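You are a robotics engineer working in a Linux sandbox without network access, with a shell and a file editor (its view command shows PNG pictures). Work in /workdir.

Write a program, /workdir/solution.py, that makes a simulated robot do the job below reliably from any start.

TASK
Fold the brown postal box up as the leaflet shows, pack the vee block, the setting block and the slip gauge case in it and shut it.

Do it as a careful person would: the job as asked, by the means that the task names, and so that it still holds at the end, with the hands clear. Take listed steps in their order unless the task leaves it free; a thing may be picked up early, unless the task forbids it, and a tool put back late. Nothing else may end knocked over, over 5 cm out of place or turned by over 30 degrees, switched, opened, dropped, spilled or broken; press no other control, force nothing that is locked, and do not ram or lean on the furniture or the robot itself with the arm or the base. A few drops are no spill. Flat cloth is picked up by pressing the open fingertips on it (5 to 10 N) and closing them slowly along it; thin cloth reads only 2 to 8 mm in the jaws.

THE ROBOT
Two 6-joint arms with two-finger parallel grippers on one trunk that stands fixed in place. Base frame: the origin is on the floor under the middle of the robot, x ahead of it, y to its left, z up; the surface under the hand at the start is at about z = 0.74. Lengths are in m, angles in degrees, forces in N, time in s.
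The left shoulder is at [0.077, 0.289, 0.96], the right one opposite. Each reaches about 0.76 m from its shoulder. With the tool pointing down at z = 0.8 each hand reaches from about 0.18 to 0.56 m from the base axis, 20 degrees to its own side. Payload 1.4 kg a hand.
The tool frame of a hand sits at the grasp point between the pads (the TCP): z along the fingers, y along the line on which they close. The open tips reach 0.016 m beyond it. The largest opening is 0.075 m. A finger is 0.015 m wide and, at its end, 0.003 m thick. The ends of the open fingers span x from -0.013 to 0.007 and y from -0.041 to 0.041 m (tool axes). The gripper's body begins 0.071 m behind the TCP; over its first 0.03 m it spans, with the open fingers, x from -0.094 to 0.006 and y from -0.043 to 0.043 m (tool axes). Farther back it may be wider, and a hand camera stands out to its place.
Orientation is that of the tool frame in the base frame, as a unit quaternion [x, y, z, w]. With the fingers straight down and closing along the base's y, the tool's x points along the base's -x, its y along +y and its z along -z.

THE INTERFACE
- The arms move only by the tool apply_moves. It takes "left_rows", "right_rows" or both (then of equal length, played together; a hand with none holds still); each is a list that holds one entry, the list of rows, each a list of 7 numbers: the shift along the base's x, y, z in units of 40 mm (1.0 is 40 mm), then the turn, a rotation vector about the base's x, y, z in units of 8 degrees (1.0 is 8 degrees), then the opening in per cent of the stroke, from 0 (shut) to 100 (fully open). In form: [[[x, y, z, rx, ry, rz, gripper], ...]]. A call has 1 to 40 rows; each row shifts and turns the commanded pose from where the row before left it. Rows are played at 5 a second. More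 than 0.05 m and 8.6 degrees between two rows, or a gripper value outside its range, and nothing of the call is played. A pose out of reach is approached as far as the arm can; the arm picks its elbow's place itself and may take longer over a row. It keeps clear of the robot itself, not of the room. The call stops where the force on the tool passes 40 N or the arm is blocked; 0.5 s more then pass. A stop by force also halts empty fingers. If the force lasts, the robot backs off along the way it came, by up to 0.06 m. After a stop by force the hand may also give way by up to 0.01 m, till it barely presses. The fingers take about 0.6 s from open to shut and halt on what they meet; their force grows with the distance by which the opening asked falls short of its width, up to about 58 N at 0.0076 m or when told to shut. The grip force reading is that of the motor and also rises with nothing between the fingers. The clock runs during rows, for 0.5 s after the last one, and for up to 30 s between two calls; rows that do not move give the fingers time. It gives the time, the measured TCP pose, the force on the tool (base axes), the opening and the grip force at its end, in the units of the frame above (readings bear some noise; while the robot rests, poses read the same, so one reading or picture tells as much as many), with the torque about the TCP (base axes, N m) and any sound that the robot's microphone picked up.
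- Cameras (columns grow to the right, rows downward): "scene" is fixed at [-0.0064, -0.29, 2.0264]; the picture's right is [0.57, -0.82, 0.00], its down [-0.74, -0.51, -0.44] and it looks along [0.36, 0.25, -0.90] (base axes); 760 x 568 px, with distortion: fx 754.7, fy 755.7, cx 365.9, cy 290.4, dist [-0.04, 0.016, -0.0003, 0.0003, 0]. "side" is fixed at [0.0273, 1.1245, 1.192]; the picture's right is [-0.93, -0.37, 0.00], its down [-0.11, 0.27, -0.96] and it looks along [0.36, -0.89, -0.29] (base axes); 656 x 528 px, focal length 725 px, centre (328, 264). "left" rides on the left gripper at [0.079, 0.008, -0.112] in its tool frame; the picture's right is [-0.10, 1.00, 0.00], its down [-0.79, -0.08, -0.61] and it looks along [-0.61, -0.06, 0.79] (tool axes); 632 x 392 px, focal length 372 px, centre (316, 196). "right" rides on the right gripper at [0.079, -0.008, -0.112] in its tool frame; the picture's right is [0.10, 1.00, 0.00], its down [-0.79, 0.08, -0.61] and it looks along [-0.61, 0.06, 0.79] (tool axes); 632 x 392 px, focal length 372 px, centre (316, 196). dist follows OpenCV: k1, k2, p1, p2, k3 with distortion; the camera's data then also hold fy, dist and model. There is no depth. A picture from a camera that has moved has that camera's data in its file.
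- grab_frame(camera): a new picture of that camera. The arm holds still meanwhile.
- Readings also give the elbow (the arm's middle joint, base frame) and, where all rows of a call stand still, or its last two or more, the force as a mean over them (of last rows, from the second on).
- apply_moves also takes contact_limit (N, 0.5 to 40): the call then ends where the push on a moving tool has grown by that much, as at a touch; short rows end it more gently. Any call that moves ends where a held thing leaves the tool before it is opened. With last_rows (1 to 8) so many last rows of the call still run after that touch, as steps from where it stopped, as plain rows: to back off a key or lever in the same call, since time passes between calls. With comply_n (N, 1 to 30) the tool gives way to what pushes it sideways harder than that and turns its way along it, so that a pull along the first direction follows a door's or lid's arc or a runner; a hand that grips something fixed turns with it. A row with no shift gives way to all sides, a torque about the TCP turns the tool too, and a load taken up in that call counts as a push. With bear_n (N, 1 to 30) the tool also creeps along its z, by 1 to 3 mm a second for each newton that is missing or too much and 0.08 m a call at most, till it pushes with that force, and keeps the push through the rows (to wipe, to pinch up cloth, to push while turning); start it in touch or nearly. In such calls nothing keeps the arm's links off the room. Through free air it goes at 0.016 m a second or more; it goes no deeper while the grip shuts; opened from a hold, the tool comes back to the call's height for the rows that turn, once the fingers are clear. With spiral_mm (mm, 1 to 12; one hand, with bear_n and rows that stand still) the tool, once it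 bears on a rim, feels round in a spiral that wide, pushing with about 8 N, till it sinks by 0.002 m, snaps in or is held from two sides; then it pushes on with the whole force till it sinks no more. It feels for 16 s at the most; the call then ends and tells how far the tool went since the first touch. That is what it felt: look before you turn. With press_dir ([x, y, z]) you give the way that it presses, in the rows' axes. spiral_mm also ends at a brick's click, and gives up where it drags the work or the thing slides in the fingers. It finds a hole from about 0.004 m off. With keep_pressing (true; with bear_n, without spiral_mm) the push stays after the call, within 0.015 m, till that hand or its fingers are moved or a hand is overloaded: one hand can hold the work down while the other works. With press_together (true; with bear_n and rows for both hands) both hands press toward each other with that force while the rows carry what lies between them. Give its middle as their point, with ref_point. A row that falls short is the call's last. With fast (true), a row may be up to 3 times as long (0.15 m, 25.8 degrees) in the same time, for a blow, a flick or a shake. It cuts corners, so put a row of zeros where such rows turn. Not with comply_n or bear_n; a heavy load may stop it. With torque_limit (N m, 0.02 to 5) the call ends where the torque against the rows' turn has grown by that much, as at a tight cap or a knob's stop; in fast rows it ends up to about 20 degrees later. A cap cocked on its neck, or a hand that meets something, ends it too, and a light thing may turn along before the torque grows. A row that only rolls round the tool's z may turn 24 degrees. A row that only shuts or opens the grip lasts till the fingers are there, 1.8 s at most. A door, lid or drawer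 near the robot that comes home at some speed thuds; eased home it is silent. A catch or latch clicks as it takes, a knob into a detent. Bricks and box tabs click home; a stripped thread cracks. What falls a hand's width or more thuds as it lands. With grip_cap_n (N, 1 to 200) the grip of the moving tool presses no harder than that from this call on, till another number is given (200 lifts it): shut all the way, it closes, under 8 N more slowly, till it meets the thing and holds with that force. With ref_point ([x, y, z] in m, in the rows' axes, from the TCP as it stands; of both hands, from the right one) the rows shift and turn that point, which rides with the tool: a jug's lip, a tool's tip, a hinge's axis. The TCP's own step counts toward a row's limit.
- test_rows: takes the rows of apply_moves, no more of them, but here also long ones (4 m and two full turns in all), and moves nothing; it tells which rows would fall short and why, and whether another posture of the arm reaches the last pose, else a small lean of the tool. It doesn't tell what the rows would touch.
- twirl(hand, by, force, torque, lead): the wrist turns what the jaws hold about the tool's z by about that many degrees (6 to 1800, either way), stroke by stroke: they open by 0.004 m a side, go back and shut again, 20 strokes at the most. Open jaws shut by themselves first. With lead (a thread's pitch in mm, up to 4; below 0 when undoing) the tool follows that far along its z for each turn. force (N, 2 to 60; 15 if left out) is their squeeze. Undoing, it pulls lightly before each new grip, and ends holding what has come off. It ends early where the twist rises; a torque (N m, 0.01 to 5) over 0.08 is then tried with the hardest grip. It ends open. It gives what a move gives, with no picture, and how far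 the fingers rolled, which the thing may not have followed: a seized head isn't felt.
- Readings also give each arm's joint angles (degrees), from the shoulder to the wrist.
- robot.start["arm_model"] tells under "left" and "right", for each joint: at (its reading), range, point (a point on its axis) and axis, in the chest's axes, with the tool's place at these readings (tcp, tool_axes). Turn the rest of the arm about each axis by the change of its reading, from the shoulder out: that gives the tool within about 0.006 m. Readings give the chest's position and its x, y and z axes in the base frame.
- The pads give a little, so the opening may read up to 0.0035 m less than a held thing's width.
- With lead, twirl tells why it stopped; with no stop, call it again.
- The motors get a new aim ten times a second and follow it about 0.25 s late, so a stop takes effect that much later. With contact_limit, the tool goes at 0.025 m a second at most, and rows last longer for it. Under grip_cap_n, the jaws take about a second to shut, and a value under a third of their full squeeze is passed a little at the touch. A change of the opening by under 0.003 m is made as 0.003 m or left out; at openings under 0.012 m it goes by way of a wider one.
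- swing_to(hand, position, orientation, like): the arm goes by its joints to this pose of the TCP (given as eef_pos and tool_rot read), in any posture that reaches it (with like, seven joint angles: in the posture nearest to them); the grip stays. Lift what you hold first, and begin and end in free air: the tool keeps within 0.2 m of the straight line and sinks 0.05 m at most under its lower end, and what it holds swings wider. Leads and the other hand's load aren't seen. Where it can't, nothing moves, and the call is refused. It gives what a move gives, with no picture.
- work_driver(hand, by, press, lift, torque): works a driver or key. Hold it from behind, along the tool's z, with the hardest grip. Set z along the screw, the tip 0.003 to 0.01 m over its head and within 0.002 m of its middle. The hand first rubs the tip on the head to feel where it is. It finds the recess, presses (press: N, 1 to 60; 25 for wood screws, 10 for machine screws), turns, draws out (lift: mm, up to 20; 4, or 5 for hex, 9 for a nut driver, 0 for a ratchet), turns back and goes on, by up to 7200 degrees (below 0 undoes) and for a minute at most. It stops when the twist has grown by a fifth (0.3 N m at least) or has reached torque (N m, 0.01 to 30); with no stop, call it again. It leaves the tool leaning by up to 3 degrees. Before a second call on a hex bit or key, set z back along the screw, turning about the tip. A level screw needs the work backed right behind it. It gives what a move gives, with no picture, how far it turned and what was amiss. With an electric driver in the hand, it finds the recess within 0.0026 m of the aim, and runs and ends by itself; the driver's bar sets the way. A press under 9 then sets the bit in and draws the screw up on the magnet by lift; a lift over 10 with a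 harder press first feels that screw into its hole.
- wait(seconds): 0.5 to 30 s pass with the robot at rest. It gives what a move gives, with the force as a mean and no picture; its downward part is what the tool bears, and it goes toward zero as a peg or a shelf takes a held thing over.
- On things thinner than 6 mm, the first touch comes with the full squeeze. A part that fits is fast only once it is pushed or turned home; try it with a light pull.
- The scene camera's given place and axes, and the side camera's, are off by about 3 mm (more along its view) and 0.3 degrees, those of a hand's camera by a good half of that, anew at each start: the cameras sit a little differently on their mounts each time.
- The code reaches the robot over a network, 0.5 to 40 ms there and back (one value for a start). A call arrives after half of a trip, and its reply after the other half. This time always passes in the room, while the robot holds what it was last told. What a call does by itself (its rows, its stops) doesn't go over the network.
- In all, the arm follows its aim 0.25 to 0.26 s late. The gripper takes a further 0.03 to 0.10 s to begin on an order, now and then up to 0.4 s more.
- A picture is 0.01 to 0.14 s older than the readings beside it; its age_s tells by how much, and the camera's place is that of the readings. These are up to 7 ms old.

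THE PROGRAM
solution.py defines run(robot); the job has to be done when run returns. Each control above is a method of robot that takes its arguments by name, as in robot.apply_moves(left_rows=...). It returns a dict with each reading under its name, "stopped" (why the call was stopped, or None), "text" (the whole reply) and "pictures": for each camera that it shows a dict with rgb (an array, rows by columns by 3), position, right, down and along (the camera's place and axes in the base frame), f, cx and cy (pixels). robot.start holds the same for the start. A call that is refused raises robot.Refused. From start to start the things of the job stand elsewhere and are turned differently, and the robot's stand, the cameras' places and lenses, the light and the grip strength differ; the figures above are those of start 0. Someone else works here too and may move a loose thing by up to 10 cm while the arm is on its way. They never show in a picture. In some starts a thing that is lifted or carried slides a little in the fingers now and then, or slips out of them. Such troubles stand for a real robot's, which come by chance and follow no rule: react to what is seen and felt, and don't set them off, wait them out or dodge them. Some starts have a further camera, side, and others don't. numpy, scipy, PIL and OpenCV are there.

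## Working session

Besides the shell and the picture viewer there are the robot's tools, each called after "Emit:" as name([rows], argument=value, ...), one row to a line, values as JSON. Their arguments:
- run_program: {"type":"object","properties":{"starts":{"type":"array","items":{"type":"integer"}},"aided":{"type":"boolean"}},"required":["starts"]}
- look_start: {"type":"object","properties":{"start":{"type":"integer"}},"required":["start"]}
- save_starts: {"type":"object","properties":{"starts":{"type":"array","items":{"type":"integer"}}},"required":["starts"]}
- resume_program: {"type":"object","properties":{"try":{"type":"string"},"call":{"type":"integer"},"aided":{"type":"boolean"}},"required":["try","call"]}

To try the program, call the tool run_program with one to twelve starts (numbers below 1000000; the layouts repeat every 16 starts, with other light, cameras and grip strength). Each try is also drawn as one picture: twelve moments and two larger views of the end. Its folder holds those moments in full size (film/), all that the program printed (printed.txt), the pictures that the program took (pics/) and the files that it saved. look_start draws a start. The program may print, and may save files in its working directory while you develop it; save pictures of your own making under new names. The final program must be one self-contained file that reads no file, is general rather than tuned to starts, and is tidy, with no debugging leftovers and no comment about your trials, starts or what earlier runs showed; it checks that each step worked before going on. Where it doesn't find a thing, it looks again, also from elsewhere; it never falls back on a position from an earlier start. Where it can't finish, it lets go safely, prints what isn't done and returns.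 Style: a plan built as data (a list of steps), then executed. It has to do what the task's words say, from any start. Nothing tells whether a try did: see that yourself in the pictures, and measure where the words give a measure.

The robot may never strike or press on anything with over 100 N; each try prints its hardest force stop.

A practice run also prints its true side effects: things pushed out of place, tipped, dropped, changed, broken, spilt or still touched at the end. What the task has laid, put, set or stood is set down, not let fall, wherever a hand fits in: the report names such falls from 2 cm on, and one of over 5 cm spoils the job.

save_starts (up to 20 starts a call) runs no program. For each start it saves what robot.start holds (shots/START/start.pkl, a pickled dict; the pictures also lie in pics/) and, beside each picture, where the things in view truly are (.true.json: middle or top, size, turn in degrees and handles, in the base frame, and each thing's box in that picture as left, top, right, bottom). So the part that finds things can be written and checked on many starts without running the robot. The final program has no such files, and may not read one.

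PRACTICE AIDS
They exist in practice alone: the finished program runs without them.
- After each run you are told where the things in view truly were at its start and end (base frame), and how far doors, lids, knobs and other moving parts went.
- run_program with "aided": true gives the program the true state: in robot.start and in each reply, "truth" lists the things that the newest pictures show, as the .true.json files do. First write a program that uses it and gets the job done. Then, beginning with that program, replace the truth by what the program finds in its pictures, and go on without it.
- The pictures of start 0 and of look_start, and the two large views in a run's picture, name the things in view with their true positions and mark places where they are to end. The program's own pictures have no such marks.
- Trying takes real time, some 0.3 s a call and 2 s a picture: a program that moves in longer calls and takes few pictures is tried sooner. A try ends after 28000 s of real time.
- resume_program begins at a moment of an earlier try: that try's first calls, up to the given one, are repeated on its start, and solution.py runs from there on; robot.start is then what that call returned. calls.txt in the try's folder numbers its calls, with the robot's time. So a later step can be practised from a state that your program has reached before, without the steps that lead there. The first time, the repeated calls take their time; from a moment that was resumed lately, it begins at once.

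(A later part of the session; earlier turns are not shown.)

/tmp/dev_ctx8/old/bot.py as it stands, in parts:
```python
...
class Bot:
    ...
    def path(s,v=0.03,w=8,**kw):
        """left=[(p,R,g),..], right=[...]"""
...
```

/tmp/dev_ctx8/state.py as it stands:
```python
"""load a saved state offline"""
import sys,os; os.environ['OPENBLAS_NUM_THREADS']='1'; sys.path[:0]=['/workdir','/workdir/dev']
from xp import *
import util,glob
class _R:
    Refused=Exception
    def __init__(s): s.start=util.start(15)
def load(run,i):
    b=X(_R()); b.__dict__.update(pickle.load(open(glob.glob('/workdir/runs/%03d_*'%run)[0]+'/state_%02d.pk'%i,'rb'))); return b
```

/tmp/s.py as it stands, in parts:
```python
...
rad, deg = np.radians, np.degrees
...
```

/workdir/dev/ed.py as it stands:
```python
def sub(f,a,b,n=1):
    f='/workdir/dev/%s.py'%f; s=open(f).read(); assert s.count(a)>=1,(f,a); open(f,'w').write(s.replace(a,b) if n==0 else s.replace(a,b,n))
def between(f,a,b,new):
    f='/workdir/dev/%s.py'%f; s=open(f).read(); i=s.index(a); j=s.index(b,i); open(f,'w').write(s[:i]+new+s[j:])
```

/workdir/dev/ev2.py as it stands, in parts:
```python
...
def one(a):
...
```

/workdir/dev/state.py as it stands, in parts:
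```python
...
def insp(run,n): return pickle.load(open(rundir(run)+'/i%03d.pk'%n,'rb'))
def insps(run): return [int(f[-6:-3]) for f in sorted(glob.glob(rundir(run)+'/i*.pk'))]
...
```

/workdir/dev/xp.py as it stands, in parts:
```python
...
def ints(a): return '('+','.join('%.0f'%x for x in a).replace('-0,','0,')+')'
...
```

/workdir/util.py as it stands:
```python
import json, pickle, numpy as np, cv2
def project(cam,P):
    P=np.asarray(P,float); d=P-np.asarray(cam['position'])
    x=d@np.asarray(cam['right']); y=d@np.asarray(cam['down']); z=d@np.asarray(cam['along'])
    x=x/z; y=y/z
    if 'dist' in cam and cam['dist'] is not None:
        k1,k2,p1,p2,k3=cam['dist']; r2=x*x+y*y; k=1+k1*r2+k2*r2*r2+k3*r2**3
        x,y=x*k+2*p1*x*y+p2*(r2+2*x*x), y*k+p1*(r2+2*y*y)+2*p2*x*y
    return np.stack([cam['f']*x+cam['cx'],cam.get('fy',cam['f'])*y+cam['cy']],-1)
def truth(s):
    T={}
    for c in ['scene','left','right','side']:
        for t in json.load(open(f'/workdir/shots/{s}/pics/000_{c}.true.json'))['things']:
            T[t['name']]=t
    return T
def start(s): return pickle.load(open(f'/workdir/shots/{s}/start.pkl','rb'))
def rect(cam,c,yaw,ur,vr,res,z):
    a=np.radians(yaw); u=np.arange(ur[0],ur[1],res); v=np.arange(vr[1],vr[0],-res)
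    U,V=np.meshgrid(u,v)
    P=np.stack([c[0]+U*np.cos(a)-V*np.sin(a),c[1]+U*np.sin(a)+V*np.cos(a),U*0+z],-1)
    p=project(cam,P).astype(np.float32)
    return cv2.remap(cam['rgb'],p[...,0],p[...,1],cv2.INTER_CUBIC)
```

```bash
cd /workdir && cat dev/shape.py && cat dev/reinspect.py && cat dev/ev3.py | head -40
```

```text
from vision import *

# Balls that stand for the hand, in mm: tool x, y, z and radius. A finger's y is counted out from its pad.
FINGER_BALLS = np.array([
    [4, 1.4, 14.5, 1.6], [-3.5, 1.4, 14.5, 1.6], [3, 2.5, 3, 3], [-12, 2.5, 3, 3], [2, 4, -11, 4.5], [-20, 4, -11, 4.5],
    [-1, 7, -26, 7.5], [-16, 7, -26, 7.5], [-31, 7, -28, 7.5], [-4, 13, -46, 12], [-26, 13, -46, 12],
    [-48, 11, -44, 11], [-68, 12, -51, 10], [-86, 12, -55, 10], [-6, 16, -62, 13], [-82, 16, -62, 13]]) / 1000
HAND_BALLS = np.array([
    [-44, 0, -90, 33], [-44, 0, -115, 33], [-44, 0, -140, 35], [-44, 0, -166, 40],
    [-18, 30, -72, 19], [-18, -30, -72, 19], [-70, 30, -72, 19], [-70, -30, -72, 19], [-14, 0, -72, 19],
    [-74, 0, -72, 19], [0, 0, -114, 10], [20, 0, -114, 10], [40, 0, -114, 11], [60, 0, -114, 12],
    [83, 0, -117, 24]]) / 1000
LINK_RADII = np.array([40, 45, 40, 55, 42, 36, 36, 36, 36, 40, 40]) / 1000
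RADII = np.r_[FINGER_BALLS[:, 3], FINGER_BALLS[:, 3], HAND_BALLS[:, 3], LINK_RADII]
HAND_COUNT = len(RADII) - len(LINK_RADII)
BALL_DEPTH = np.r_[TIP - FINGER_BALLS[:, 2], TIP - FINGER_BALLS[:, 2], np.ones(len(HAND_BALLS) + len(LINK_RADII))]
COARSE = (RADII > 0.005) | (BALL_DEPTH < 0.002)
CHEST = np.array([[-0.15, -0.42, 0.75], [0.17, 0.42, 0.825]])


def arm_balls(chain, posture, opening):
    """Centres of balls that cover an arm, for rows of postures: fingers, hand, wrist, links."""
    p, R, points, axes = posture
    spread = np.broadcast_to(opening, p.shape[:-1])[..., None, None] * np.array([0, 0.5, 0])
    finger = FINGER_BALLS[:, :3] + spread
    local = np.concatenate([finger, finger * [1, -1, 1], HAND_BALLS[:, :3] + 0 * spread], -2)
    shoulder, elbow, knuckle = points[..., 1, :], points[..., 2, :], points[..., 3, :]
    wrist = p + R @ chain.wrist
    fore = knuckle - elbow
    crook = np.cross(unit(fore), axes[..., 1, :]) * 0.06
    links = [(wrist + knuckle) / 2, knuckle, wrist + unit(points[..., 4, :] - wrist) * 0.055, elbow]
    links += [elbow + s * fore + (1 - s) * crook for s in (0.2, 0.35, 0.5, 0.65, 0.8)]
    links += [shoulder + s * (elbow - shoulder) for s in (0.4, 0.7)]
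    return np.concatenate([p[..., None, :] + local @ np.swapaxes(R, -1, -2), np.stack(links, -2)], -2)


def arm_solids(centres, spare):
    """Convex solids round an arm's balls: each finger, the palm, the camera and its stalk, and the links."""
    round_about = unit([way for way in product((-1, 0, 1), repeat=3) if any(way)])
    balls = centres[:, None] + (RADII + spare)[:, None, None] * round_about
    f, h = len(FINGER_BALLS), HAND_COUNT
    parts = [balls[:f], balls[f:2 * f], balls[2 * f:h - 5], balls[h - 5:h - 1], balls[h - 1], balls[h:h + 3],
             balls[[h + 1, h + 4]], balls[h + 3:h + 5], balls[[h + 3, -2]]]
    return [part.reshape(-1, 3) for part in parts]


def panel_gaps(placed, centres, names=NAMES):
    """How far points (box frame) are from the nearest of these panels."""
    gap = np.full(centres.shape[:-1], np.inf)
    for name in names:
        R, t = placed[name]
        local = (centres - t) @ R
        gap = np.minimum(gap, np.hypot(np.maximum(-inside(HULLS[NAMES.index(name)], local[..., :2]), 0),
                                       np.maximum(np.abs(local[..., 2] - CARD / 2) - CARD / 2, 0)))
    return gap


def block_gaps(corners, points):
    return np.linalg.norm(np.maximum(np.maximum(corners[0] - points, points - corners[1]), 0), axis=-1)


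def block_corners(R, t, bounds):
    return put((R, t), np.array(list(product(*bounds.T))))
import sys; sys.path.insert(0,'/workdir/dev')
from state import *
def again(run,n,show=True):
    I=insp(run,n); b=Packer(_R()); b.world=W=world(I['chains'],I['x'],I['P'],I['table']); b.leaflet,b.places=I['leaflet'],I['places']
    V={v.name:v for v in (ld(run,k)[0] for k in I['views'][:3])}
    for v in V.values(): W.aim(v)
    b.view=lambda c:V[c]; b.park_both=lambda:0
    fit=W.fit
    def logged(views,tol):
        s=W.x[:17].copy(); m=W.misfit; r=[]; W.misfit=lambda v:(r.append([m(v)]+[m([k]) for k in v]) or r[0][0]); ok=fit(views,tol); W.misfit=m
        if show: print('region',ints((s-I['true'])[:2]*1000),ints(deg(s-I['true'])[2:]),'misfit',*['%.3f'%x for x in r[0]],'\n  final',ints(deg(W.x[:17]-I['true'])[2:]))
        return ok
    W.fit=logged
    with suppress(Trouble): b.inspect(I['before'],I['after'])
    return I,W,V
from state import _R
if __name__=='__main__':
    ims=[]
    for run,n in eval(sys.argv[1]):
        I,W,V=again(run,n)
        for v in V.values(): im=overlay(W,v); im[v.clear<.5]//=2; ims.append(crop(v,W,I['true'],im=im))
        if len(sys.argv)>2:
            for v in V.values(): ims.append(crop(v,W,I['true'],im=np.uint8(255*np.dstack([v.table,v.card,1-v.clear]))))
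    mont(ims,3)
"""ev3.py RUNS [STEPREGEX] : re-inspect offline; print only notable changes / big errors"""
import sys; sys.path.insert(0,'/workdir/dev')
from ev2 import *
if __name__=='__main__':
    from multiprocessing import get_context
    jobs=[]
    for d in sorted(glob.glob('/workdir/runs/*_start*')):
        run=int(d.split('/')[-1][:3]),int(d.split('start')[-1])
        if run[0] in eval(sys.argv[1]) or run in eval(sys.argv[1]):
            jobs+=[(run,n) for n in insps(run) if re.search(sys.argv[2] if len(sys.argv)>2 else '',insp(run,n)['step']) and insp(run,n)['step'] in [s.what for s in PLAN]]
    with get_context('fork').Pool(2) as p: R=p.map(one,jobs,1)
    for run,n,step,t,o,e,ok,r,dt in R:
        a,b=deg(o-t)[3:],deg(e-t)[3:]; K=[i for i in range(14) if abs(abs(a[i])-abs(b[i]))>8]; pb=np.r_[(e-t)[:2]*1000,deg(e-t)[2]]
        if K or not ok or abs(pb).max()>25: print('%d_%d'%run,n,step[:18],*['%s%.0f:%+.0f>%+.0f'%(SH[CREASES[i]],deg(t[3+i]),a[i],b[i]) for i in K],'' if ok else 'FAIL','%.3f'%r[-1],ints(pb) if abs(pb).max()>25 else '')
    print(len(R),'time %.1f'%np.mean([r[-1] for r in R]))
```

```bash
cd /workdir && cat dev/vision.py
```

```text
from model import *


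class View:
    """One picture with its lens, its colours measured against the table's green, and where it was taken from."""

    def __init__(self, name, picture, q=None, cast=None):
        self.name, self.q = name, q
        self.rgb = picture['rgb']
        self.R = orthonormal(np.array([picture['right'], picture['down'], picture['along']]).T)
        self.t = np.array(picture['position'], float)
        self.given = (self.R, self.t)
        self.f = np.array([picture['f'], picture.get('fy', picture['f'])])
        self.c = np.array([picture['cx'], picture['cy']])
        self.dist = np.array(picture['dist'], float) if picture.get('dist') is not None else np.zeros(5)
        self.size = np.array(self.rgb.shape[1::-1])
        sharp = cv2.GaussianBlur(self.rgb.astype(np.float32), (0, 0), 0.7) + 4
        soft = cv2.GaussianBlur(self.rgb.astype(np.float32), (0, 0), 1.1) + 4
        self.red = sharp[..., 0]
        self.light = np.log(sharp.mean(-1))
        warm, yellow = np.log(soft[..., 0] / soft[..., 1]), np.log(soft[..., 1] / soft[..., 2])
        self.cast = self.table_colour(warm, yellow, soft[..., 1] > 35, cast)
        self.warm, self.yellow = warm - self.cast[0], yellow - self.cast[1]
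        self.card = ramp(self.warm, 0.22, 0.3) * ramp(self.warm, 0.58, 0.52) * ramp(self.yellow, -0.02, 0.04)
        self.table = ramp(self.warm, 0.13, 0.07) * ramp(self.yellow, -0.14, -0.09)
        self.colours = {'steel': ramp(self.warm, 0.08, 0.12) * ramp(self.warm, 0.31, 0.27),
                        'wood': ramp(self.warm, 0.27, 0.31) * ramp(self.warm - 0.75 * self.yellow, 0.325, 0.37)}
        self.clear = np.ones(self.warm.shape, np.float32)

    @staticmethod
    def table_colour(warm, yellow, lit, earlier):
        green = lit & (yellow - 1.6 * warm > 0.3) & (warm < 0.02)
        if earlier is not None and green.sum() < 3000:
            return earlier
        if green.sum() < 200:
            return np.array([-0.15, 0.2])
        return np.array([np.median(warm[green]), np.median(yellow[green])])

    def project(self, points):
        d = (np.asarray(points) - self.t) @ self.R
        depth = np.maximum(d[..., 2], 1e-3)
        x, y = d[..., 0] / depth, d[..., 1] / depth
        k1, k2, p1, p2, k3 = self.dist
        r2 = np.minimum(x * x + y * y, 1.5)
        k = 1 + r2 * (k1 + r2 * (k2 + r2 * k3))
        return np.stack([x * k + 2 * p1 * x * y + p2 * (r2 + 2 * x * x),
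                         y * k + p1 * (r2 + 2 * y * y) + 2 * p2 * x * y], -1) * self.f + self.c

    def rays(self, pixels):
        lens = np.array([[self.f[0], 0, self.c[0]], [0, self.f[1], self.c[1]], [0, 0, 1]])
        xy = cv2.undistortPoints(np.array(pixels, float).reshape(-1, 1, 2), lens, self.dist)[:, 0]
        return np.c_[xy, np.ones(len(xy))] @ self.R.T

    def beyond(self, points, height=0.0):
        """The places on the table that are seen in line with these points."""
        rays = points - self.t
        return (self.t + rays * (TABLE_Z + height - self.t[2]) / np.minimum(rays[:, 2:], -0.002))[:, :2]

    def on_table(self, pixels, height=0.0):
        return self.beyond(self.t + self.rays(pixels), height)

    def outline(self, corners):
        """The outline of a convex solid, in sixteenths of a pixel."""
        return cv2.convexHull(np.int32(np.clip(self.project(corners), -2000, 2000) * 16))

    def hide(self, corners):
        """Take what lies behind a convex solid as unseen."""
        ahead = corners[(corners - self.t) @ self.R[:, 2] > 0.04]
        if len(ahead):
            cv2.fillConvexPoly(self.clear, self.outline(ahead), 0, shift=4)

    def total(self, layer, solids):
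        """The sum of a layer over the pixels that these convex solids cover."""
        outlines = [self.outline(corners) for corners in solids]
        low, high = (np.clip(end(np.vstack(outlines)[:, 0], 0) // 16 + more, 0, self.size) for end, more in ((np.min, 0), (np.max, 2)))
        cover = np.zeros((high - low)[::-1] + 1, np.uint8)
        for outline in outlines:
            cv2.fillConvexPoly(cover, np.int32(outline - 16 * low), 1, shift=4)
        return float((layer[low[1]:high[1], low[0]:high[0]] * cover[:-1, :-1]).sum())

    def holds(self, pixels, margin=2):
        return ((pixels >= margin) & (pixels <= self.size - 1 - margin)).all(-1)

    @staticmethod
    def sample(image, pixels):
        return map_coordinates(image, [pixels[..., 1], pixels[..., 0]], order=1, mode='nearest')


# The outline of a finger as its camera sees it, in mm: tool x, distance out from its pad, tool z.
FINGER = np.array([[5.5, 22.6, -48.5], [5.5, 19.7, -41.5], [5.5, 16, -32.5], [5.5, 11.7, -22.5], [5.5, 6.9, -9.5],
                   [5.5, 5.1, 1.5], [5.5, 2.7, 14.5], [5.5, 0, 14.5], [-5.3, 0, 14.5], [-10.7, 0, 8.5],
                   [-17.8, 0, 0.5], [-25.5, 0, -11.5], [-33.6, 0, -23.5]]) / 1000

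SLACK = rad([0.1, 0.1, 0.12, 0.25, 0.25, 0.4])
PLAY = np.repeat([0.0004, 0.0015], 3)


class World:
    """What is known of the arms' errors, the cameras' errors and the box, with its uncertainty."""

    def __init__(self, chains):
        self.chains, self.table = chains, None
        spreads = {'box': [1.0, 1.0, 3.0], 'creases': rad([0.3] * len(CREASES)), 'scene': [0.004, 0.004, 0.008, *rad([0.35] * 3)]}
        spreads.update({camera + ' play': PLAY for camera in CAMERAS})
        for hand in HANDS:
            spreads[hand] = [0.0012, 0.0012, 0.002, *rad([0.15] * 3)]
            spreads[hand + ' joints'] = rad([0.5, 0.7, 0.5, 3.5, 2.5, 3.0])
            spreads[hand + ' slack'] = spreads[hand + ' lookout'] = SLACK
            spreads[hand + ' foot'] = [0.002, 0.002, 0.003, 0.01, 0.012, 0.004]
        ends = np.cumsum([len(s) for s in spreads.values()])
        self.at = {name: slice(end - len(s), end) for (name, s), end in zip(spreads.items(), ends)}
        self.x = np.zeros(ends[-1])
        self.P = np.diag(np.concatenate(list(spreads.values())) ** 2)

    def reset(self, index, value, spread):
        self.x[index] = value
        self.P[index, :] = 0
        self.P[:, index] = 0
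        self.P[index, index] = np.diag(np.square(spread)) if isinstance(index, slice) else spread ** 2

    def doubt(self, state, shift, bend):
        """Take the box's (x, y, yaw, creases) as known only this well; panels that lie flat or are locked are known better."""
        state = settled(state)
        bend = np.where((np.abs(state[3:]) < rad(4)) | (state[3:] == rad(90)), 0.3, bend)
        self.reset(slice(0, len(state)), state, np.r_[shift, shift, 7 * shift, rad(bend)])

    def slacken(self, hand, waiting):
        """An arm sags differently in each new posture, but at its lookout as it did there before."""
        slack, usual = self.at[hand + ' slack'], self.at[hand + ' lookout']
        self.reset(slack, 0, SLACK)
        if waiting:
            self.x[slack], self.P[slack] = self.x[usual], self.P[usual]
            self.P[:, slack] = self.P[:, usual]
            self.P[slack, slack] += np.diag(0.1 * SLACK) ** 2

    def angles(self):
        return dict(zip(CREASES, deg(self.x[self.at['creases']])))

    def box(self, x=None):
        u, v, yaw = (self.x if x is None else x)[self.at['box']]
        return Rz(deg(yaw)), np.array([u, v, TABLE_Z])

    def joint_error(self, hand, q, nudge=0):
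        return self.chains[hand].skew(q, self.x[self.at[hand + ' joints']] + nudge) + self.x[self.at[hand + ' slack']]

    def foot(self, hand):
        """The turn and shift by which a whole arm stands off its place."""
        error, shoulder = self.x[self.at[hand + ' foot']], self.chains[hand].points[1]
        return spin(error[3:]), shoulder + error[:3] - spin(error[3:]) @ shoulder

    def arm(self, hand, q):
        """Where the tool and the joints truly are at these readings."""
        p, R, points, axes = self.chains[hand].forward(q + self.joint_error(hand, q))
        turn, shift = self.foot(hand)
        return p @ turn.T + shift, turn @ R, points @ turn.T + shift, axes @ turn.T

    def aim(self, view):
        """Put the view's camera where it truly is; return how its shift and turn against the box follow the state."""
        R, t = view.given
        J = np.zeros((6, len(self.x)))
        mount = self.x[self.at[view.name]] + self.x[self.at[view.name + ' play']]
        if view.name in HANDS:
            p0, R0 = self.chains[view.name].forward(view.q)[:2]
            p1, R1, points, axes = self.arm(view.name, view.q)
            R, t = R1 @ R0.T @ R, p1 + R1 @ R0.T @ (t - p0)
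            J[:, self.at[view.name + ' slack']] = np.vstack([np.cross(axes, t - points).T, axes.T])
            errors = np.array([self.joint_error(view.name, view.q, nudge) for nudge in 1e-5 * np.eye(7, 6)])
            J[:, self.at[view.name + ' joints']] = J[:, self.at[view.name + ' slack']] @ (errors[:6] - errors[6]).T / 1e-5
            J[:, self.at[view.name + ' foot']] = np.block([[np.eye(3), -cross_matrix(t - points[1])], [0 * R, np.eye(3)]])
        J[:, self.at[view.name]] = J[:, self.at[view.name + ' play']] = np.kron(np.eye(2), R)
        view.R, view.t = R @ spin(mount[3:]), t + R @ mount[:3]
        i = self.at['box'].start
        J[0, i] = J[1, i + 1] = J[5, i + 2] = -1
        J[:3, i + 2] = -np.cross(UP, view.t - self.box()[1])
        return J

    def fit_mount(self, view):
        """Learn from the outline of the open fingers how a hand's camera sits."""
        p, R = self.chains[view.name].forward(view.q)[:2]
        parts = (np.arange(3)[:, None, None] + 0.5) / 3
        outlines = [((FINGER + [0, STROKE / 2, 0]) * [1, s, 1]) @ R.T + p for s in (-1, 1)]
        points = np.concatenate([(o[:-1] + np.diff(o, axis=0) * parts).reshape(-1, 3) for o in outlines])
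        ways = np.concatenate([np.tile(unit(np.diff(o, axis=0)), (3, 1)) for o in outlines])

        def seen(mount, points):
            view.R, view.t = view.given[0] @ spin(mount[3:]), view.given[1] + view.given[0] @ mount[:3]
            return view.project(points)

        at = self.at[view.name]
        mount, prior = np.zeros(6), np.linalg.inv(self.P[at, at])
        layers = np.exp(view.light) / np.exp(view.light).mean(), 2 * view.warm
        for reach in (14, 10, 7, 5, 4, 3, 3):
            pixels = seen(mount, points)
            normal = unit(seen(mount, points + 0.001 * ways) - pixels)[:, ::-1] * [1, -1]
            H = np.stack([((seen(mount + 1e-5 * e, points) - pixels) * normal).sum(1) / 1e-5 for e in np.eye(6)], 1)
            s = np.arange(-reach - 1, reach + 1.1, 0.5)
            line = np.stack([view.sample(layer, pixels[:, None] + s[:, None] * normal[:, None]) for layer in layers], -1)
            offset, strength = peaks(np.linalg.norm(line[:, 4:] - line[:, :-4], axis=-1)
                                     * (1 - 0.3 * (s[2:-2] / reach) ** 2), s[2:-2])
            step, information = robust_step(H[strength > 0.08], offset[strength > 0.08], 0.3 * reach, prior, -mount)
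            mount = mount + step
        self.x[at], self.P[at, at] = mount, np.linalg.inv(information)

    def edges(self, view):
        """The box's edges that the view should show."""
        Rb, tb = self.box()
        angles = self.angles()
        placed = fold(angles)
        R = np.array([placed[n][0] for n in NAMES])[EDGE_PANEL]
        t = np.array([placed[n][1] for n in NAMES])[EDGE_PANEL]
        p = np.einsum('nij,nj->ni', R, EDGE_POINT) + t
        way = np.einsum('nij,nj->ni', R, EDGE_WAY)
        face = R[:, :, 2]
        out = np.cross(way, face)
        eye = Rb.T @ (view.t - tb)
        across = unit(np.cross(way, p - eye))
        across *= np.sign((across * out).sum(1))[:, None]
        p = p + face * np.sign((face * across).sum(1))[:, None] * CARD / 2
        bent = np.array([1e3] + [abs(angles[n]) for n in CREASES])[EDGE_CREASE] > 30
        reach = np.linalg.norm(p - eye, axis=1)
        pixel = (reach / view.f[0])[:, None]
        front, _ = first_panel(placed, eye, p - eye - across * pixel)
        _, behind = first_panel(placed, eye, p - eye + across * pixel * 3)
        points = p @ Rb.T + tb
        pixels = view.project(points)
        keep = bent & ((1 - front) * reach < 0.006) & view.holds(pixels, 3) & ((points - view.t) @ view.R[:, 2] > 0.03)
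        keep &= (np.abs((unit(p - eye) * way).sum(1)) < 0.95) & (view.sample(view.clear, pixels) > 0.5)
        tangent = unit(view.project(points + 0.001 * way @ Rb.T) - pixels)
        normal = np.c_[tangent[:, 1], -tangent[:, 0]]
        normal *= np.sign(((view.project(points + 0.001 * across @ Rb.T) - pixels) * normal).sum(1))[:, None]
        hinges = []
        for name in CREASES:
            R, t = placed[name]
            hinges.append((on_blank(PANELS[name][1]) @ R.T + t) @ Rb.T + tb)
        hinges = np.array(hinges)
        swing = np.cross(unit(hinges[:, 1] - hinges[:, 0]), points[keep, None] - hinges[:, 0])
        swing *= CARRIES[EDGE_PANEL[keep]][..., None]
        return points[keep], pixels[keep], normal[keep], swing, behind[keep] < 0

    def compare(self, view, width):
        """For each edge in view: how it moves with the state, how far off it is found, how far it was sought, and whether it was found."""
        J = self.aim(view)
        points, pixels, normal, swing, free = self.edges(view)
        free &= inside(self.table, view.beyond(points)) > 0.01
        by_point = np.stack([((view.project(points + 1e-4 * e) - pixels) * normal).sum(1) / 1e-4 for e in np.eye(3)], 1)
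        H = -np.c_[by_point, np.cross(points - view.t, by_point)] @ J
        H[:, self.at['creases']] = np.einsum('nki,ni->nk', swing, by_point)
        reach = np.clip(width * np.sqrt(((H @ self.P) * H).sum(1)), 3, 60)
        offset, found = edge_offsets(view, pixels, normal, reach, free)
        return H, offset, reach, found & (free | (reach < 12))

    def fit(self, views, tolerance=0.3):
        """Pull the model's edges onto the pictures', and learn from it if the two then agree."""
        for view in views:
            self.reset(self.at[view.name + ' play'], 0, PLAY)
        x0, prior = self.x.copy(), np.linalg.inv(self.P)
        for width in (2.5, 2.5, 2, 1.5, 1.1, 0.75, 0.5, 0.3, 0.15, 0, 0):
            H, offset, reach, found = map(np.concatenate, zip(*[self.compare(view, width) for view in views]))
            step, information = robust_step(H[found], offset[found], 0.38 * reach[found], prior, x0 - self.x)
            self.x += step
        agreed = self.misfit(views) < tolerance
        self.x, P = (self.x, np.linalg.inv(information)) if agreed else (x0, self.P)
        self.P = (P + P.T) / 2
        for view in views:
            self.aim(view)
        return agreed

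    def misfit(self, views):
        """The share of the box in the pictures that is not where the model has it."""
        panels, explained, card = slabs(self.x[self.at['box']], self.angles()), 500, 500
        for view in views:
            self.aim(view)
            pixels = np.stack(np.meshgrid(*[np.arange(2, end, 4) for end in view.size]), -1)
            top = np.uint8(inside(self.table, view.on_table(pixels)) > 0.015).reshape(pixels.shape[:2])
            evidence = (view.card - view.table) * view.clear * cv2.resize(top, view.card.shape[::-1])
            explained, card = explained + view.total(evidence, panels), card + evidence[evidence > 0].sum()
        return 1 - explained / card


def edge_offsets(view, pixels, normal, reach, free):
    """Along each normal, where card gives way to the table (at free edges) or to card of another shade."""
    far = int(np.ceil(reach.max(initial=3))) + 4
    s = np.arange(-far, far + 0.1, 0.5)
    line = pixels[:, None] + s[:, None] * normal[:, None]
    card, table, red = (view.sample(image, line) for image in (view.card, view.table, view.red))

    def at(values, shift):
        return values[:, 8 + shift:len(s) - 8 + shift]
    drop = (at(red, -2) - at(red, 2)) / np.maximum(at(red, -4), at(red, 4))
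    score = np.maximum(at(card, -5), at(card, -8)) * np.where(
        free[:, None], np.maximum(at(table, 4), at(table, 8)) * np.maximum(drop, -0.7 * drop), np.abs(drop))
    far_out = s[8:-8] / reach[:, None]
    offset, strength = peaks(score * (np.abs(far_out) <= 1) * view.holds(at(line, 0)) * (1 - 0.4 * far_out ** 2), s[8:-8])
    return offset, strength > 0.08


def peaks(score, s):
    """Where along s each row of scores is highest, and how high."""
    k = np.clip(score.argmax(1), 1, len(s) - 2)
    a, b, c = (score[np.arange(len(k)), k + d] for d in (-1, 0, 1))
    return s[k] + (s[1] - s[0]) * np.clip(0.5 * (a - c) / np.minimum(a - 2 * b + c, -1e-6), -1, 1), b


def robust_step(H, offset, scale, prior, pull):
    """The change of state that explains most of the offsets, and the information that it rests on."""
    step = np.zeros(len(pull))
    for _ in range(5):
        weight = 1 / (1 + ((offset - H @ step) / scale) ** 2) ** 2 / scale ** 2
        information = prior + H.T @ (H * weight[:, None])
        step = np.linalg.solve(information, H.T @ (weight * offset) + prior @ pull)
    return step, information
```

```bash
cd /workdir && sed -n '/^def measure_box/,/^def find_items/p' dev/finding.py | head -90; grep -n "def settled" -A16 dev/model.py dev/finding.py; cat dev/ev2.py | head -30; python3 dev/reinspect.py "[((163,62),101),((163,62),105)]"
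```

```text
def measure_box(views, table, before, after, lost):
    """The box's (x, y, yaw, creases) that best explain the views, after work that was to take it from one state to another."""
    likenesses, changed = [Likeness(view, table) for view in views], after != before
    changed[:3] = False

    def score(state):
        state = settled(state)
        panels = slabs(state[:3], dict(zip(CREASES, deg(state[3:]))))
        surprise = np.sqrt(np.abs(deg(state - after))[3:] / 5 + 0.2) @ np.where(changed, 1, 4)[3:]
        sunk = max(TABLE_Z - 0.002 - min(corners[:, 2].min() for corners in panels), 0)
        overbent = np.maximum(np.abs(deg(state[3:]) - 27) - 77, 0).sum()
        turned = np.interp(deg(abs(state[2] - after[2])), [0, 120, 140], [0, 6, 300])
        return sum(likeness(panels) for likeness in likenesses) - 10 * (surprise + overbent + turned) - 30000 * sunk

    def polish(state, free, halvings):
        free = np.flatnonzero(free)
        state = state.copy()

        def part(values):
            state[free] = values
            return score(state)
        top, state[free] = climb(part, state[free], np.r_[0.008, 0.008, 0.06, [0.2] * len(CREASES)][free], halvings)
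        return top, state

    def best(states, free, halvings):
        return max((polish(state, free, halvings) for state in states), key=lambda top: top[0])[1]

    def jumped(state, x, y, turn):
        middle = np.vstack(slabs((0, 0, state[2]), dict(zip(CREASES, deg(state[3:]))))).mean(0)
        return np.r_[state[:2] + (middle - Rz(turn) @ middle)[:2] + [x, y], state[2] + rad(turn), state[3:]]

    def mixes(pose):
        creases = product(*map(np.unique, np.linspace(after, before, 5).T[3:]))
        return sorted((np.r_[pose, mix] for mix in creases), key=score)[-2:]

    place = np.arange(len(after)) < 3
    guesses = np.unique([*np.linspace(before, after, 3), *mixes(after[:3])], axis=0)
    if lost:
        jumps = product(guesses, *[np.linspace(-0.12, 0.12, 5)] * 2, range(-75, 76, 25))
        guesses = sorted((jumped(*jump) for jump in jumps), key=score)[-12:]
    state = best([best([guess], place, 1) for guess in guesses], place | changed, 1)
    state = best([state, *mixes(state[:3]), np.where(place, state, after)], changed, 1)
    state = best([state], place | changed, 3)
    for i in np.flatnonzero(~place):
        state = max([state] + [np.where(np.arange(len(state)) == i, angle, state) for angle in rad(np.arange(-45, 121, 15))], key=score)
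    return settled(best([state], place | changed | (np.abs(state - after) > 0.1), 2))
dev/model.py:145:def settled(state):
dev/model.py-146-    """The box's (x, y, yaw, creases), given that a front which stays upright holds the whole tray square."""
dev/model.py-147-    square = np.isin(['x', 'y', 'yaw', *CREASES], list(TRAY)) & (state[3 + CREASES.index('front')] > rad(75))
dev/model.py-148-    return np.where(square, rad(90), state)
dev/model.py-149-
dev/model.py-150-
dev/model.py-151-def inside(hull, points):
dev/model.py-152-    """How far points lie inside a convex outline (below zero outside)."""
dev/model.py-153-    ways = unit(np.roll(hull, -1, 0) - hull)
dev/model.py-154-    d = points[..., None, :] - hull
dev/model.py-155-    return (ways[:, 0] * d[..., 1] - ways[:, 1] * d[..., 0]).min(-1)
dev/model.py-156-
dev/model.py-157-
dev/model.py-158-def first_panel(placed, eye, rays):
dev/model.py-159-    """For rays from the eye (box frame): how many ray lengths away the first panel is, and which it is."""
dev/model.py-160-    nearest, which = np.full(len(rays), np.inf), np.full(len(rays), -1)
dev/model.py-161-    for i, name in enumerate(NAMES):
"""ev2.py RUNS STEPREGEX CREASES : re-inspect offline with the present leaves; print errors"""
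import sys; sys.path.insert(0,'/workdir/dev')
from state import *
from state import _R
cv2.setNumThreads(1)
def one(a):
    run,n=a; I=insp(run,n); b=Packer(_R()); b.world=W=world(I['chains'],I['x'],I['P'],I['table']); b.leaflet,b.places=I['leaflet'],I['places']
    V={v.name:v for v in (ld(run,k)[0] for k in I['views'][-3:])}
    for v in V.values(): W.aim(v)
    b.view=lambda c:V[c]; b.park_both=lambda:0; b.level=lambda:False; r=[]; m=W.misfit; W.misfit=lambda v:(r.append(m(v)) or r[-1])
    after=I['after'].copy(); step=[s for s in PLAN if s.what==I['step']][0]
    if (after[3:]!=I['before'][3:]).any():
        for k,x in step.leaves.items(): after[3+CREASES.index(k)]=rad(x)
    t0=time.time(); ok=False
    with suppress(Trouble): b.inspect(I['before'],after); ok=True
    return run,n,I['step'],I['true'],I['est'],W.x[:17].copy(),ok,r,time.time()-t0
if __name__=='__main__':
    from multiprocessing import get_context
    jobs=[]
    for d in sorted(glob.glob('/workdir/runs/*_start*')):
        run=int(d.split('/')[-1][:3]),int(d.split('start')[-1])
        if run[0] in eval(sys.argv[1]) or run in eval(sys.argv[1]):
            for n in insps(run):
                I=insp(run,n)
                if re.search(sys.argv[2],I['step']) and ((I['after'][3:]!=I['before'][3:]).any() or len(sys.argv)>4): jobs.append((run,n))
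    with get_context('fork').Pool(2) as p: R=p.map(one,jobs,1)
    def val(x,k): return sum(deg(x[3+list(map(SH.get,CREASES)).index(j)]) for j in k.split('&'))
    K=sys.argv[3].split(','); last=None
    for run,n,step,t,o,e,ok,r,dt in R:
        print('\n%d_%d'%run if run!=last else ' |',n,*['%s%.0f:%+.0f>%+.0f'%(k[:2],val(t,k),val(o,k)-val(t,k),val(e,k)-val(t,k)) for k in K],*(['LOST' if ok else 'FAIL','%.2f'%r[-1],ints([*(e-t)[:2]*1000,deg(e-t)[2]]),'%.0fs'%dt] if len(r)>1 else []),end=''); last=run
region (1,3) (-1,-17,23,-6,1,-1,0,-1,4,12,2,0,0,0,1) misfit 0.004 0.001 0.005 0.005 
  final (0,-14,18,-17,1,-1,0,0,3,8,-7,0,0,0,1)
region (1,2) (0,-14,17,0,1,-1,0,-1,5,10,0,0,0,0,1) misfit 0.004 0.001 0.006 0.004 
  final (0,-15,14,-14,1,-1,0,0,3,8,0,1,0,0,1)
```

View /workdir/v/a.png

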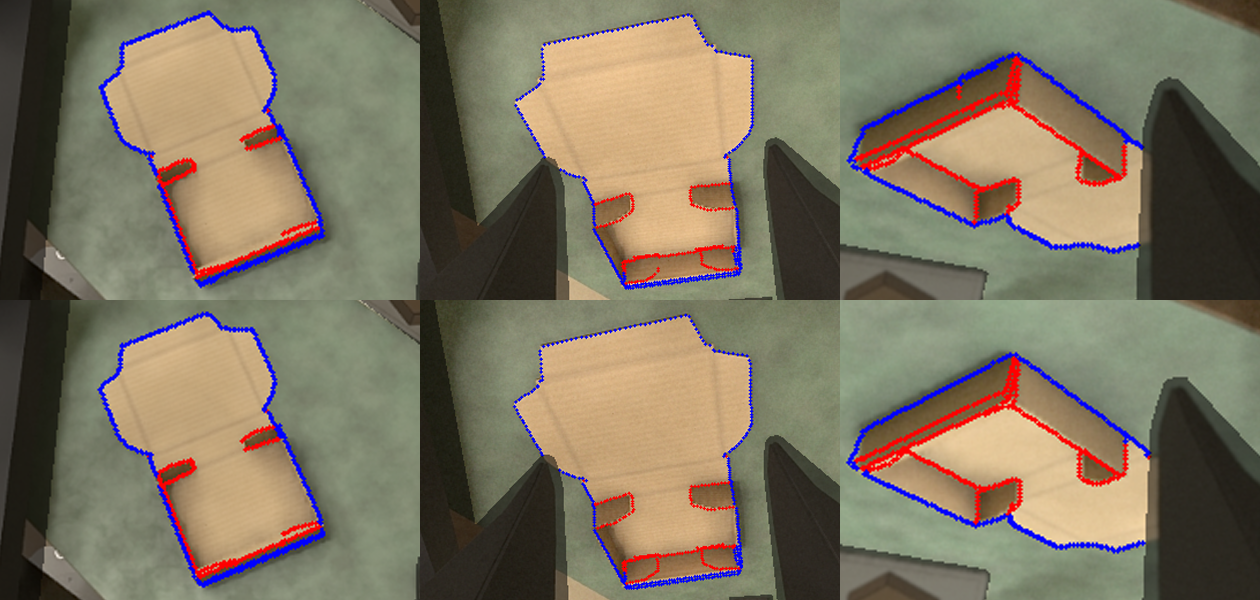

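```bash
cd /workdir && sed -n '/^class Likeness/,/^def measure_box/p' dev/finding.py; python3 dev/reinspect.py "[((163,62),101)]" 1
```

```text
class Likeness:
    """How well a state of the box explains a view: card within its outline, and each panel evenly lit."""

    def __init__(self, view, table):
        step = max(2, round(view.f[0] / (view.t[2] - TABLE_Z) / 600))
        near = cv2.dilate(np.uint8(view.card * view.clear > 0.5), np.ones((16 * step,) * 2)) * view.clear
        pixels = np.argwhere(near[::step, ::step])[:, ::-1] * step
        pixels = np.minimum(pixels + np.random.default_rng(0).integers(step, size=pixels.shape), view.size - 1)
        pixels = np.vstack([view.size // 2, pixels])
        self.view, at = view, tuple(pixels.T[::-1])
        self.card, self.light = view.card[at], view.light[at]
        self.evidence = (self.card - view.table[at]) * (inside(table, view.on_table(pixels)) > 0.005)
        keep = (np.abs(self.evidence) > 0.2) | (np.arange(len(pixels)) == 0)
        self.card, self.light, self.evidence = self.card[keep], self.light[keep], self.evidence[keep]
        self.pixels, self.rays = np.float32(np.c_[pixels, np.ones(len(pixels))][keep].T), np.float32(view.rays(pixels[keep]).T)
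        self.nearness = lru_cache(200)(self.nearness)

    def nearness(self, slab):
        """Which pixels a panel covers, and one over its distance there."""
        corners = np.frombuffer(slab).reshape(-1, 3)
        hull = np.insert(self.view.outline(corners)[:, 0] / 16, 2, 1, 1)
        covered = np.flatnonzero((np.float32(np.cross(hull, np.roll(hull, -1, 0))) @ self.pixels).min(0) > 0)
        normal, depths = corners[1] - corners[0], (corners - self.view.t) @ self.view.R[:, 2]
        slant = normal / (normal @ (corners.mean(0) - self.view.t) + 1e-15)
        return covered, np.clip(slant @ self.rays[:, covered], 1 / depths.max(), 1 / depths.min())

    def __call__(self, panels):
        nearest, which = np.zeros(len(self.card)), np.zeros(len(self.card), int)
        for i, corners in enumerate(panels, 1):
            covered, near = self.nearness(corners.tobytes())
            ahead = near > nearest[covered]
            nearest[covered[ahead]], which[covered[ahead]] = near[ahead], i
        level = np.bincount(which, self.card * self.light) / (np.bincount(which, self.card) + 1e-9)
        uneven = 0.8 * ramp(np.abs(self.light - level[which]), 0.12, 0.4)
        return (self.evidence - self.card * uneven) @ (which > 0)


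def measure_box(views, table, before, after, lost):
region (1,3) (-1,-17,23,-6,1,-1,0,-1,4,12,2,0,0,0,1) misfit 0.004 0.001 0.005 0.005 
  final (0,-14,18,-17,1,-1,0,0,3,8,-7,0,0,0,1)
```

View /workdir/v/a.png

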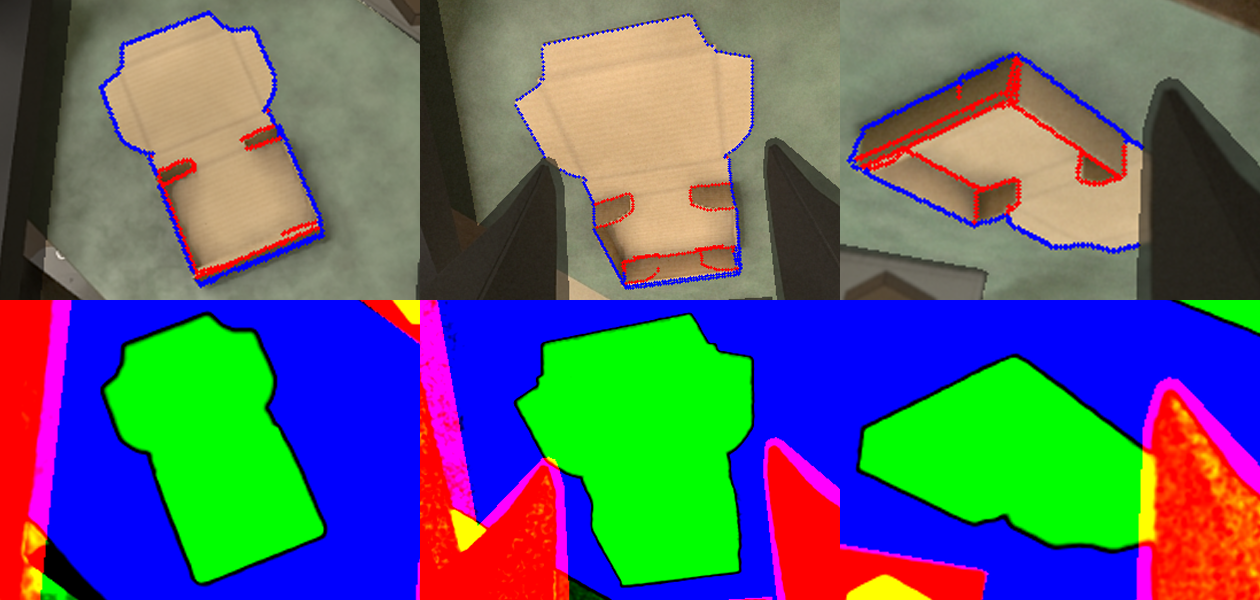

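```bash
cd /workdir && cat > /tmp/f.py <<'EOF'
import sys; sys.path.insert(0,'/workdir/dev')
from state import *
rows=[]
for d in sorted(glob.glob('/workdir/runs/*_start*')):
    run=int(d.split('/')[-1][:3]),int(d.split('start')[-1])
    if run[0]<100: continue
    for n in insps(run):
        try: I=insp(run,n)
        except Exception as e: continue
        g=lambda x,k:deg(x[3+CREASES.index(k)])
        t,e=I['true'],I['est']
        if 55<g(t,'front')<86 or (55<g(e,'front')<86) or (g(e,'front')>80 and g(t,'front')<80): rows.append('%d_%d %d %s T(%.0f,%.0f,%.0f) E(%.0f,%.0f,%.0f)'%(*run,n,I['step'][:9],*[g(x,k) for x in (t,e) for k in ('front','top','inner')]))
print(len(rows)); print('\n'.join(rows[-70:]))
EOF
python3 /tmp/f.py
```

```text
55
100_4 136 crease th T(89,90,89) E(76,90,90)
100_4 141 pack the  T(89,90,89) E(76,91,90)
100_4 146 pack the  T(89,90,89) E(76,91,90)
100_4 152 pack the  T(89,90,89) E(77,91,90)
100_4 158 pack the  T(89,90,89) E(77,91,90)
104_4 158 pack the  T(89,90,89) E(77,91,90)
104_4 163 pack the  T(89,90,89) E(77,91,90)
104_4 168 pack the  T(89,90,89) E(77,91,90)
104_4 173 pack the  T(89,90,89) E(77,91,90)
104_4 178 pack the  T(89,90,89) E(77,91,90)
104_4 183 pack the  T(89,90,89) E(77,91,90)
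104_4 188 pack the  T(89,90,89) E(77,90,90)
104_4 193 pack the  T(89,90,89) E(77,90,90)
104_4 198 pack the  T(89,90,89) E(76,91,90)
104_4 203 pack the  T(89,90,89) E(77,91,90)
105_4 175 pack the  T(89,90,89) E(77,91,90)
105_4 181 pack the  T(89,90,89) E(76,91,90)
105_4 187 pack the  T(89,90,89) E(77,91,90)
134_20 156 crease th T(89,90,89) E(74,95,90)
134_20 160 crease th T(89,90,89) E(76,108,90)
134_20 165 pack the  T(89,90,89) E(76,101,90)
134_20 173 pack the  T(89,90,89) E(75,101,90)
134_20 179 pack the  T(89,90,89) E(75,101,90)
134_20 188 pack the  T(89,90,89) E(75,101,91)
134_20 196 pack the  T(89,90,89) E(75,102,91)
134_20 201 shut the  T(89,90,89) E(74,102,91)
135_22 98 bend its  T(58,32,2) E(57,24,11)
148_26 236 shut the  T(89,90,88) E(55,106,89)
148_26 243 shut the  T(89,90,89) E(56,53,89)
148_31 127 crease th T(89,91,88) E(76,90,90)
148_31 131 crease th T(89,91,88) E(76,91,90)
148_31 136 pack the  T(89,91,88) E(79,91,90)
148_31 141 pack the  T(89,91,88) E(79,91,90)
160_34 141 crease th T(89,92,86) E(81,109,89)
160_34 145 crease th T(89,92,86) E(81,109,89)
160_34 150 pack the  T(89,92,86) E(78,104,89)
160_34 156 pack the  T(89,92,86) E(77,104,89)
160_34 163 pack the  T(89,92,86) E(76,104,90)
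160_34 168 pack the  T(89,92,86) E(75,104,90)
163_57 138 crease th T(89,91,88) E(77,104,90)
163_57 143 pack the  T(89,91,88) E(76,103,90)
163_57 150 pack the  T(89,91,88) E(76,103,90)
163_57 155 pack the  T(89,91,88) E(75,103,91)
163_57 161 pack the  T(89,91,88) E(75,103,91)
163_57 167 shut the  T(89,91,88) E(76,102,91)
163_57 171 shut the  T(89,91,88) E(82,103,91)
163_62 101 roll the  T(89,80,99) E(75,98,82)
163_62 105 roll the  T(89,84,95) E(75,99,81)
163_62 109 roll the  T(89,85,94) E(74,102,78)
163_62 113 roll the  T(89,85,94) E(74,101,80)
163_62 117 roll the  T(89,85,94) E(76,97,103)
163_62 121 roll the  T(89,84,94) E(74,99,83)
163_62 125 roll the  T(89,84,94) E(75,98,103)
163_62 129 roll the  T(89,84,94) E(74,97,83)
163_63 86 roll the  T(89,80,99) E(77,90,90)
```

```bash
cd /workdir && python3 - <<'EOF'
import sys; sys.path.insert(0,'/workdir/dev')
from ed import *
sub('model',"CREASES.index('front')] > rad(75))","CREASES.index('front')] > rad(66))")
EOF
time timeout 560 python3 dev/ev2.py "(159,160,163)" 'roll the inner|bend its top|raise the front' fr | cut -c1-250
```

```text
real	9m20.028s
user	0m0.462s
sys	0m0.086s
```

```bash
cd /workdir && pgrep -af "dev/ev2" ; free -m; time timeout 200 python3 dev/ev2.py "[(163,62)]" 'roll the inner|bend its top|raise the front' fr | cut -c1-250
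```

```text
               total        used        free      shared  buff/cache   available
Mem:            3984         384        3385          13         481        3599
Swap:              0           0           0
real	3m20.023s
user	0m0.368s
sys	0m0.110s
```

```bash
cd /workdir && cat > /tmp/g.py <<'EOF'
import sys; sys.path.insert(0,'/workdir/dev')
import faulthandler; faulthandler.dump_traceback_later(40,exit=True)
from ev2 import *
r=one(((163,62),101)); print(ints(deg(r[5]-r[3])[2:]),r[6:])
EOF
time python3 /tmp/g.py 2>&1 | tail -12; env | grep -i "thread\|OMP"
```

```text
Timeout (0:00:40)!
Thread 0x00007ff9d2adf780 (most recent call first):
  File "/workdir/dev/finding.py", line 161 in __call__
  File "/workdir/dev/finding.py", line 178 in <genexpr>
  File "/workdir/dev/finding.py", line 178 in score
  File "/workdir/dev/finding.py", line 199 in mixes
  File "/workdir/dev/finding.py", line 202 in measure_box
  File "/workdir/dev/job.py", line 138 in measure
  File "/workdir/dev/job.py", line 159 in inspect
  File "/workdir/dev/ev2.py", line 15 in one
  File "/tmp/g.py", line 4 in <module>
real	0m40.034s
user	0m39.650s
sys	0m0.115s
```

```bash
cd /workdir && python3 - <<'EOF'
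import sys; sys.path.insert(0,'/workdir/dev')
from ed import *
sub('finding',"""        creases = product(*map(np.unique, np.linspace(after, before, 5).T[3:]))
""","""        change = np.abs(after - before) * changed
        creases = product(*map(np.unique, np.linspace(after, np.where(change >= np.sort(change)[-3], before, after), 5).T[3:]))
""")
EOF
time python3 /tmp/g.py 2>&1 | tail -3;  time timeout 500 python3 dev/ev2.py "(159,160,163)" 'roll the inner|bend its top' fr | cut -c1-250
```

```text
(0,1,10,-9,1,0,0,0,-2,0,0,0,-1,0,1) (True, [np.float32(0.00072801113)], 2.2580089569091797)

159_18 97 fr51:+1>+1 | 101 fr89:+1>+1
159_20 87 fr50:-1>-1 | 91 fr89:+0>+0
159_29 101 fr52:+1>+1 | 105 fr89:+0>+0
159_33 98 fr51:+0>+0 | 102 fr89:+0>+0
159_35 92 fr52:+0>+0 | 101 fr89:+0>+0
160_21 115 fr52:+1>+1 | 119 fr89:+1>+1
160_23 93 fr47:-1>-1 | 102 fr89:+1>+1
160_24 103 fr50:+2>+2 | 112 fr89:+1>+1
160_26 109 fr50:+1>+1 | 118 fr89:+1>+1
160_27 93 fr51:+0>+0 | 97 fr89:+0>+0
160_28 98 fr52:-0>-0 | 102 fr89:+1>+1
160_29 109 fr52:+1>+1 | 113 fr89:+0>+0
160_34 97 fr52:+0>+0 | 101 fr89:+0>+0
163_48 104 fr51:+1>+1 | 108 fr89:+1>+1
163_49 102 fr52:-1>-1 | 106 fr89:+0>+0
163_51 90 fr50:+1>+1 | 94 fr89:+1>+1
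163_52 82 fr52:-1>-1 | 86 fr89:+1>+1
163_54 102 fr52:+0>+0 | 106 fr89:+0>+0
163_57 97 fr51:-0>-0 | 106 fr89:+1>+1
163_62 97 fr52:-0>-0 | 101 fr89:-14>+1 | 105 fr89:-15>+1 | 109 fr89:-16>+0 | 113 fr89:-15>+1 | 117 fr89:-13>+1 | 121 fr89:-15>+1 | 125 fr89:-14>+1 | 129 fr89:-15>+1
163_63 82 fr51:-0>-0 | 86 fr89:-13>+1 | 90 fr89:+1>+1
time 2.4
real	0m2.898s
user	0m2.745s
sys	0m0.119s

real	1m2.635s
user	2m1.121s
sys	0m0.813s
```

```bash
cd /workdir && time timeout 575 python3 dev/ev3.py "(163,)" | cut -c1-200
```

```text
163_52 140 crease the wing- tp90:+20>-0  0.013 
163_52 144 crease the wing+ tp90:+21>-0  0.014 
163_57 138 crease the wing+ fr89:-12>+1 tp91:+13>-1  0.012 
163_57 143 pack the vee block fr89:-14>+0 tp91:+13>-1  0.012 
163_57 150 pack the setting b fr89:-14>+1 tp91:+12>-1  0.013 
163_57 155 pack the setting b fr89:-14>+0 tp91:+12>-1  0.014 
163_57 161 pack the slip gaug fr89:-14>+0 tp91:+12>-1  0.017 
163_57 167 shut the lid fr89:-13>+1 tp91:+12>-1  0.015 
163_57 171 shut the lid tp91:+12>-1  0.025 
163_62 101 roll the inner wal fr89:-14>+1 in99:-17>-9  0.001 
163_62 105 roll the inner wal fr89:-15>+1 tp84:+14>+6 in95:-14>-5  0.001 
163_62 109 roll the inner wal fr89:-16>+0 tp85:+17>+5 in94:-16>-4  0.001 
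163_62 113 roll the inner wal fr89:-15>+1 tp85:+16>+5 in94:-14>-4  0.001 
163_62 117 roll the inner wal fr89:-13>+1  0.001 
163_62 121 roll the inner wal fr89:-15>+1 tp84:+14>+6  0.001 
163_62 125 roll the inner wal fr89:-14>+1  0.001 
163_62 129 roll the inner wal fr89:-15>+1  0.001 
163_63 86 roll the inner wal fr89:-13>+1  0.001 
291 time 2.1
real	5m25.049s
user	10m31.848s
sys	0m2.143s
```

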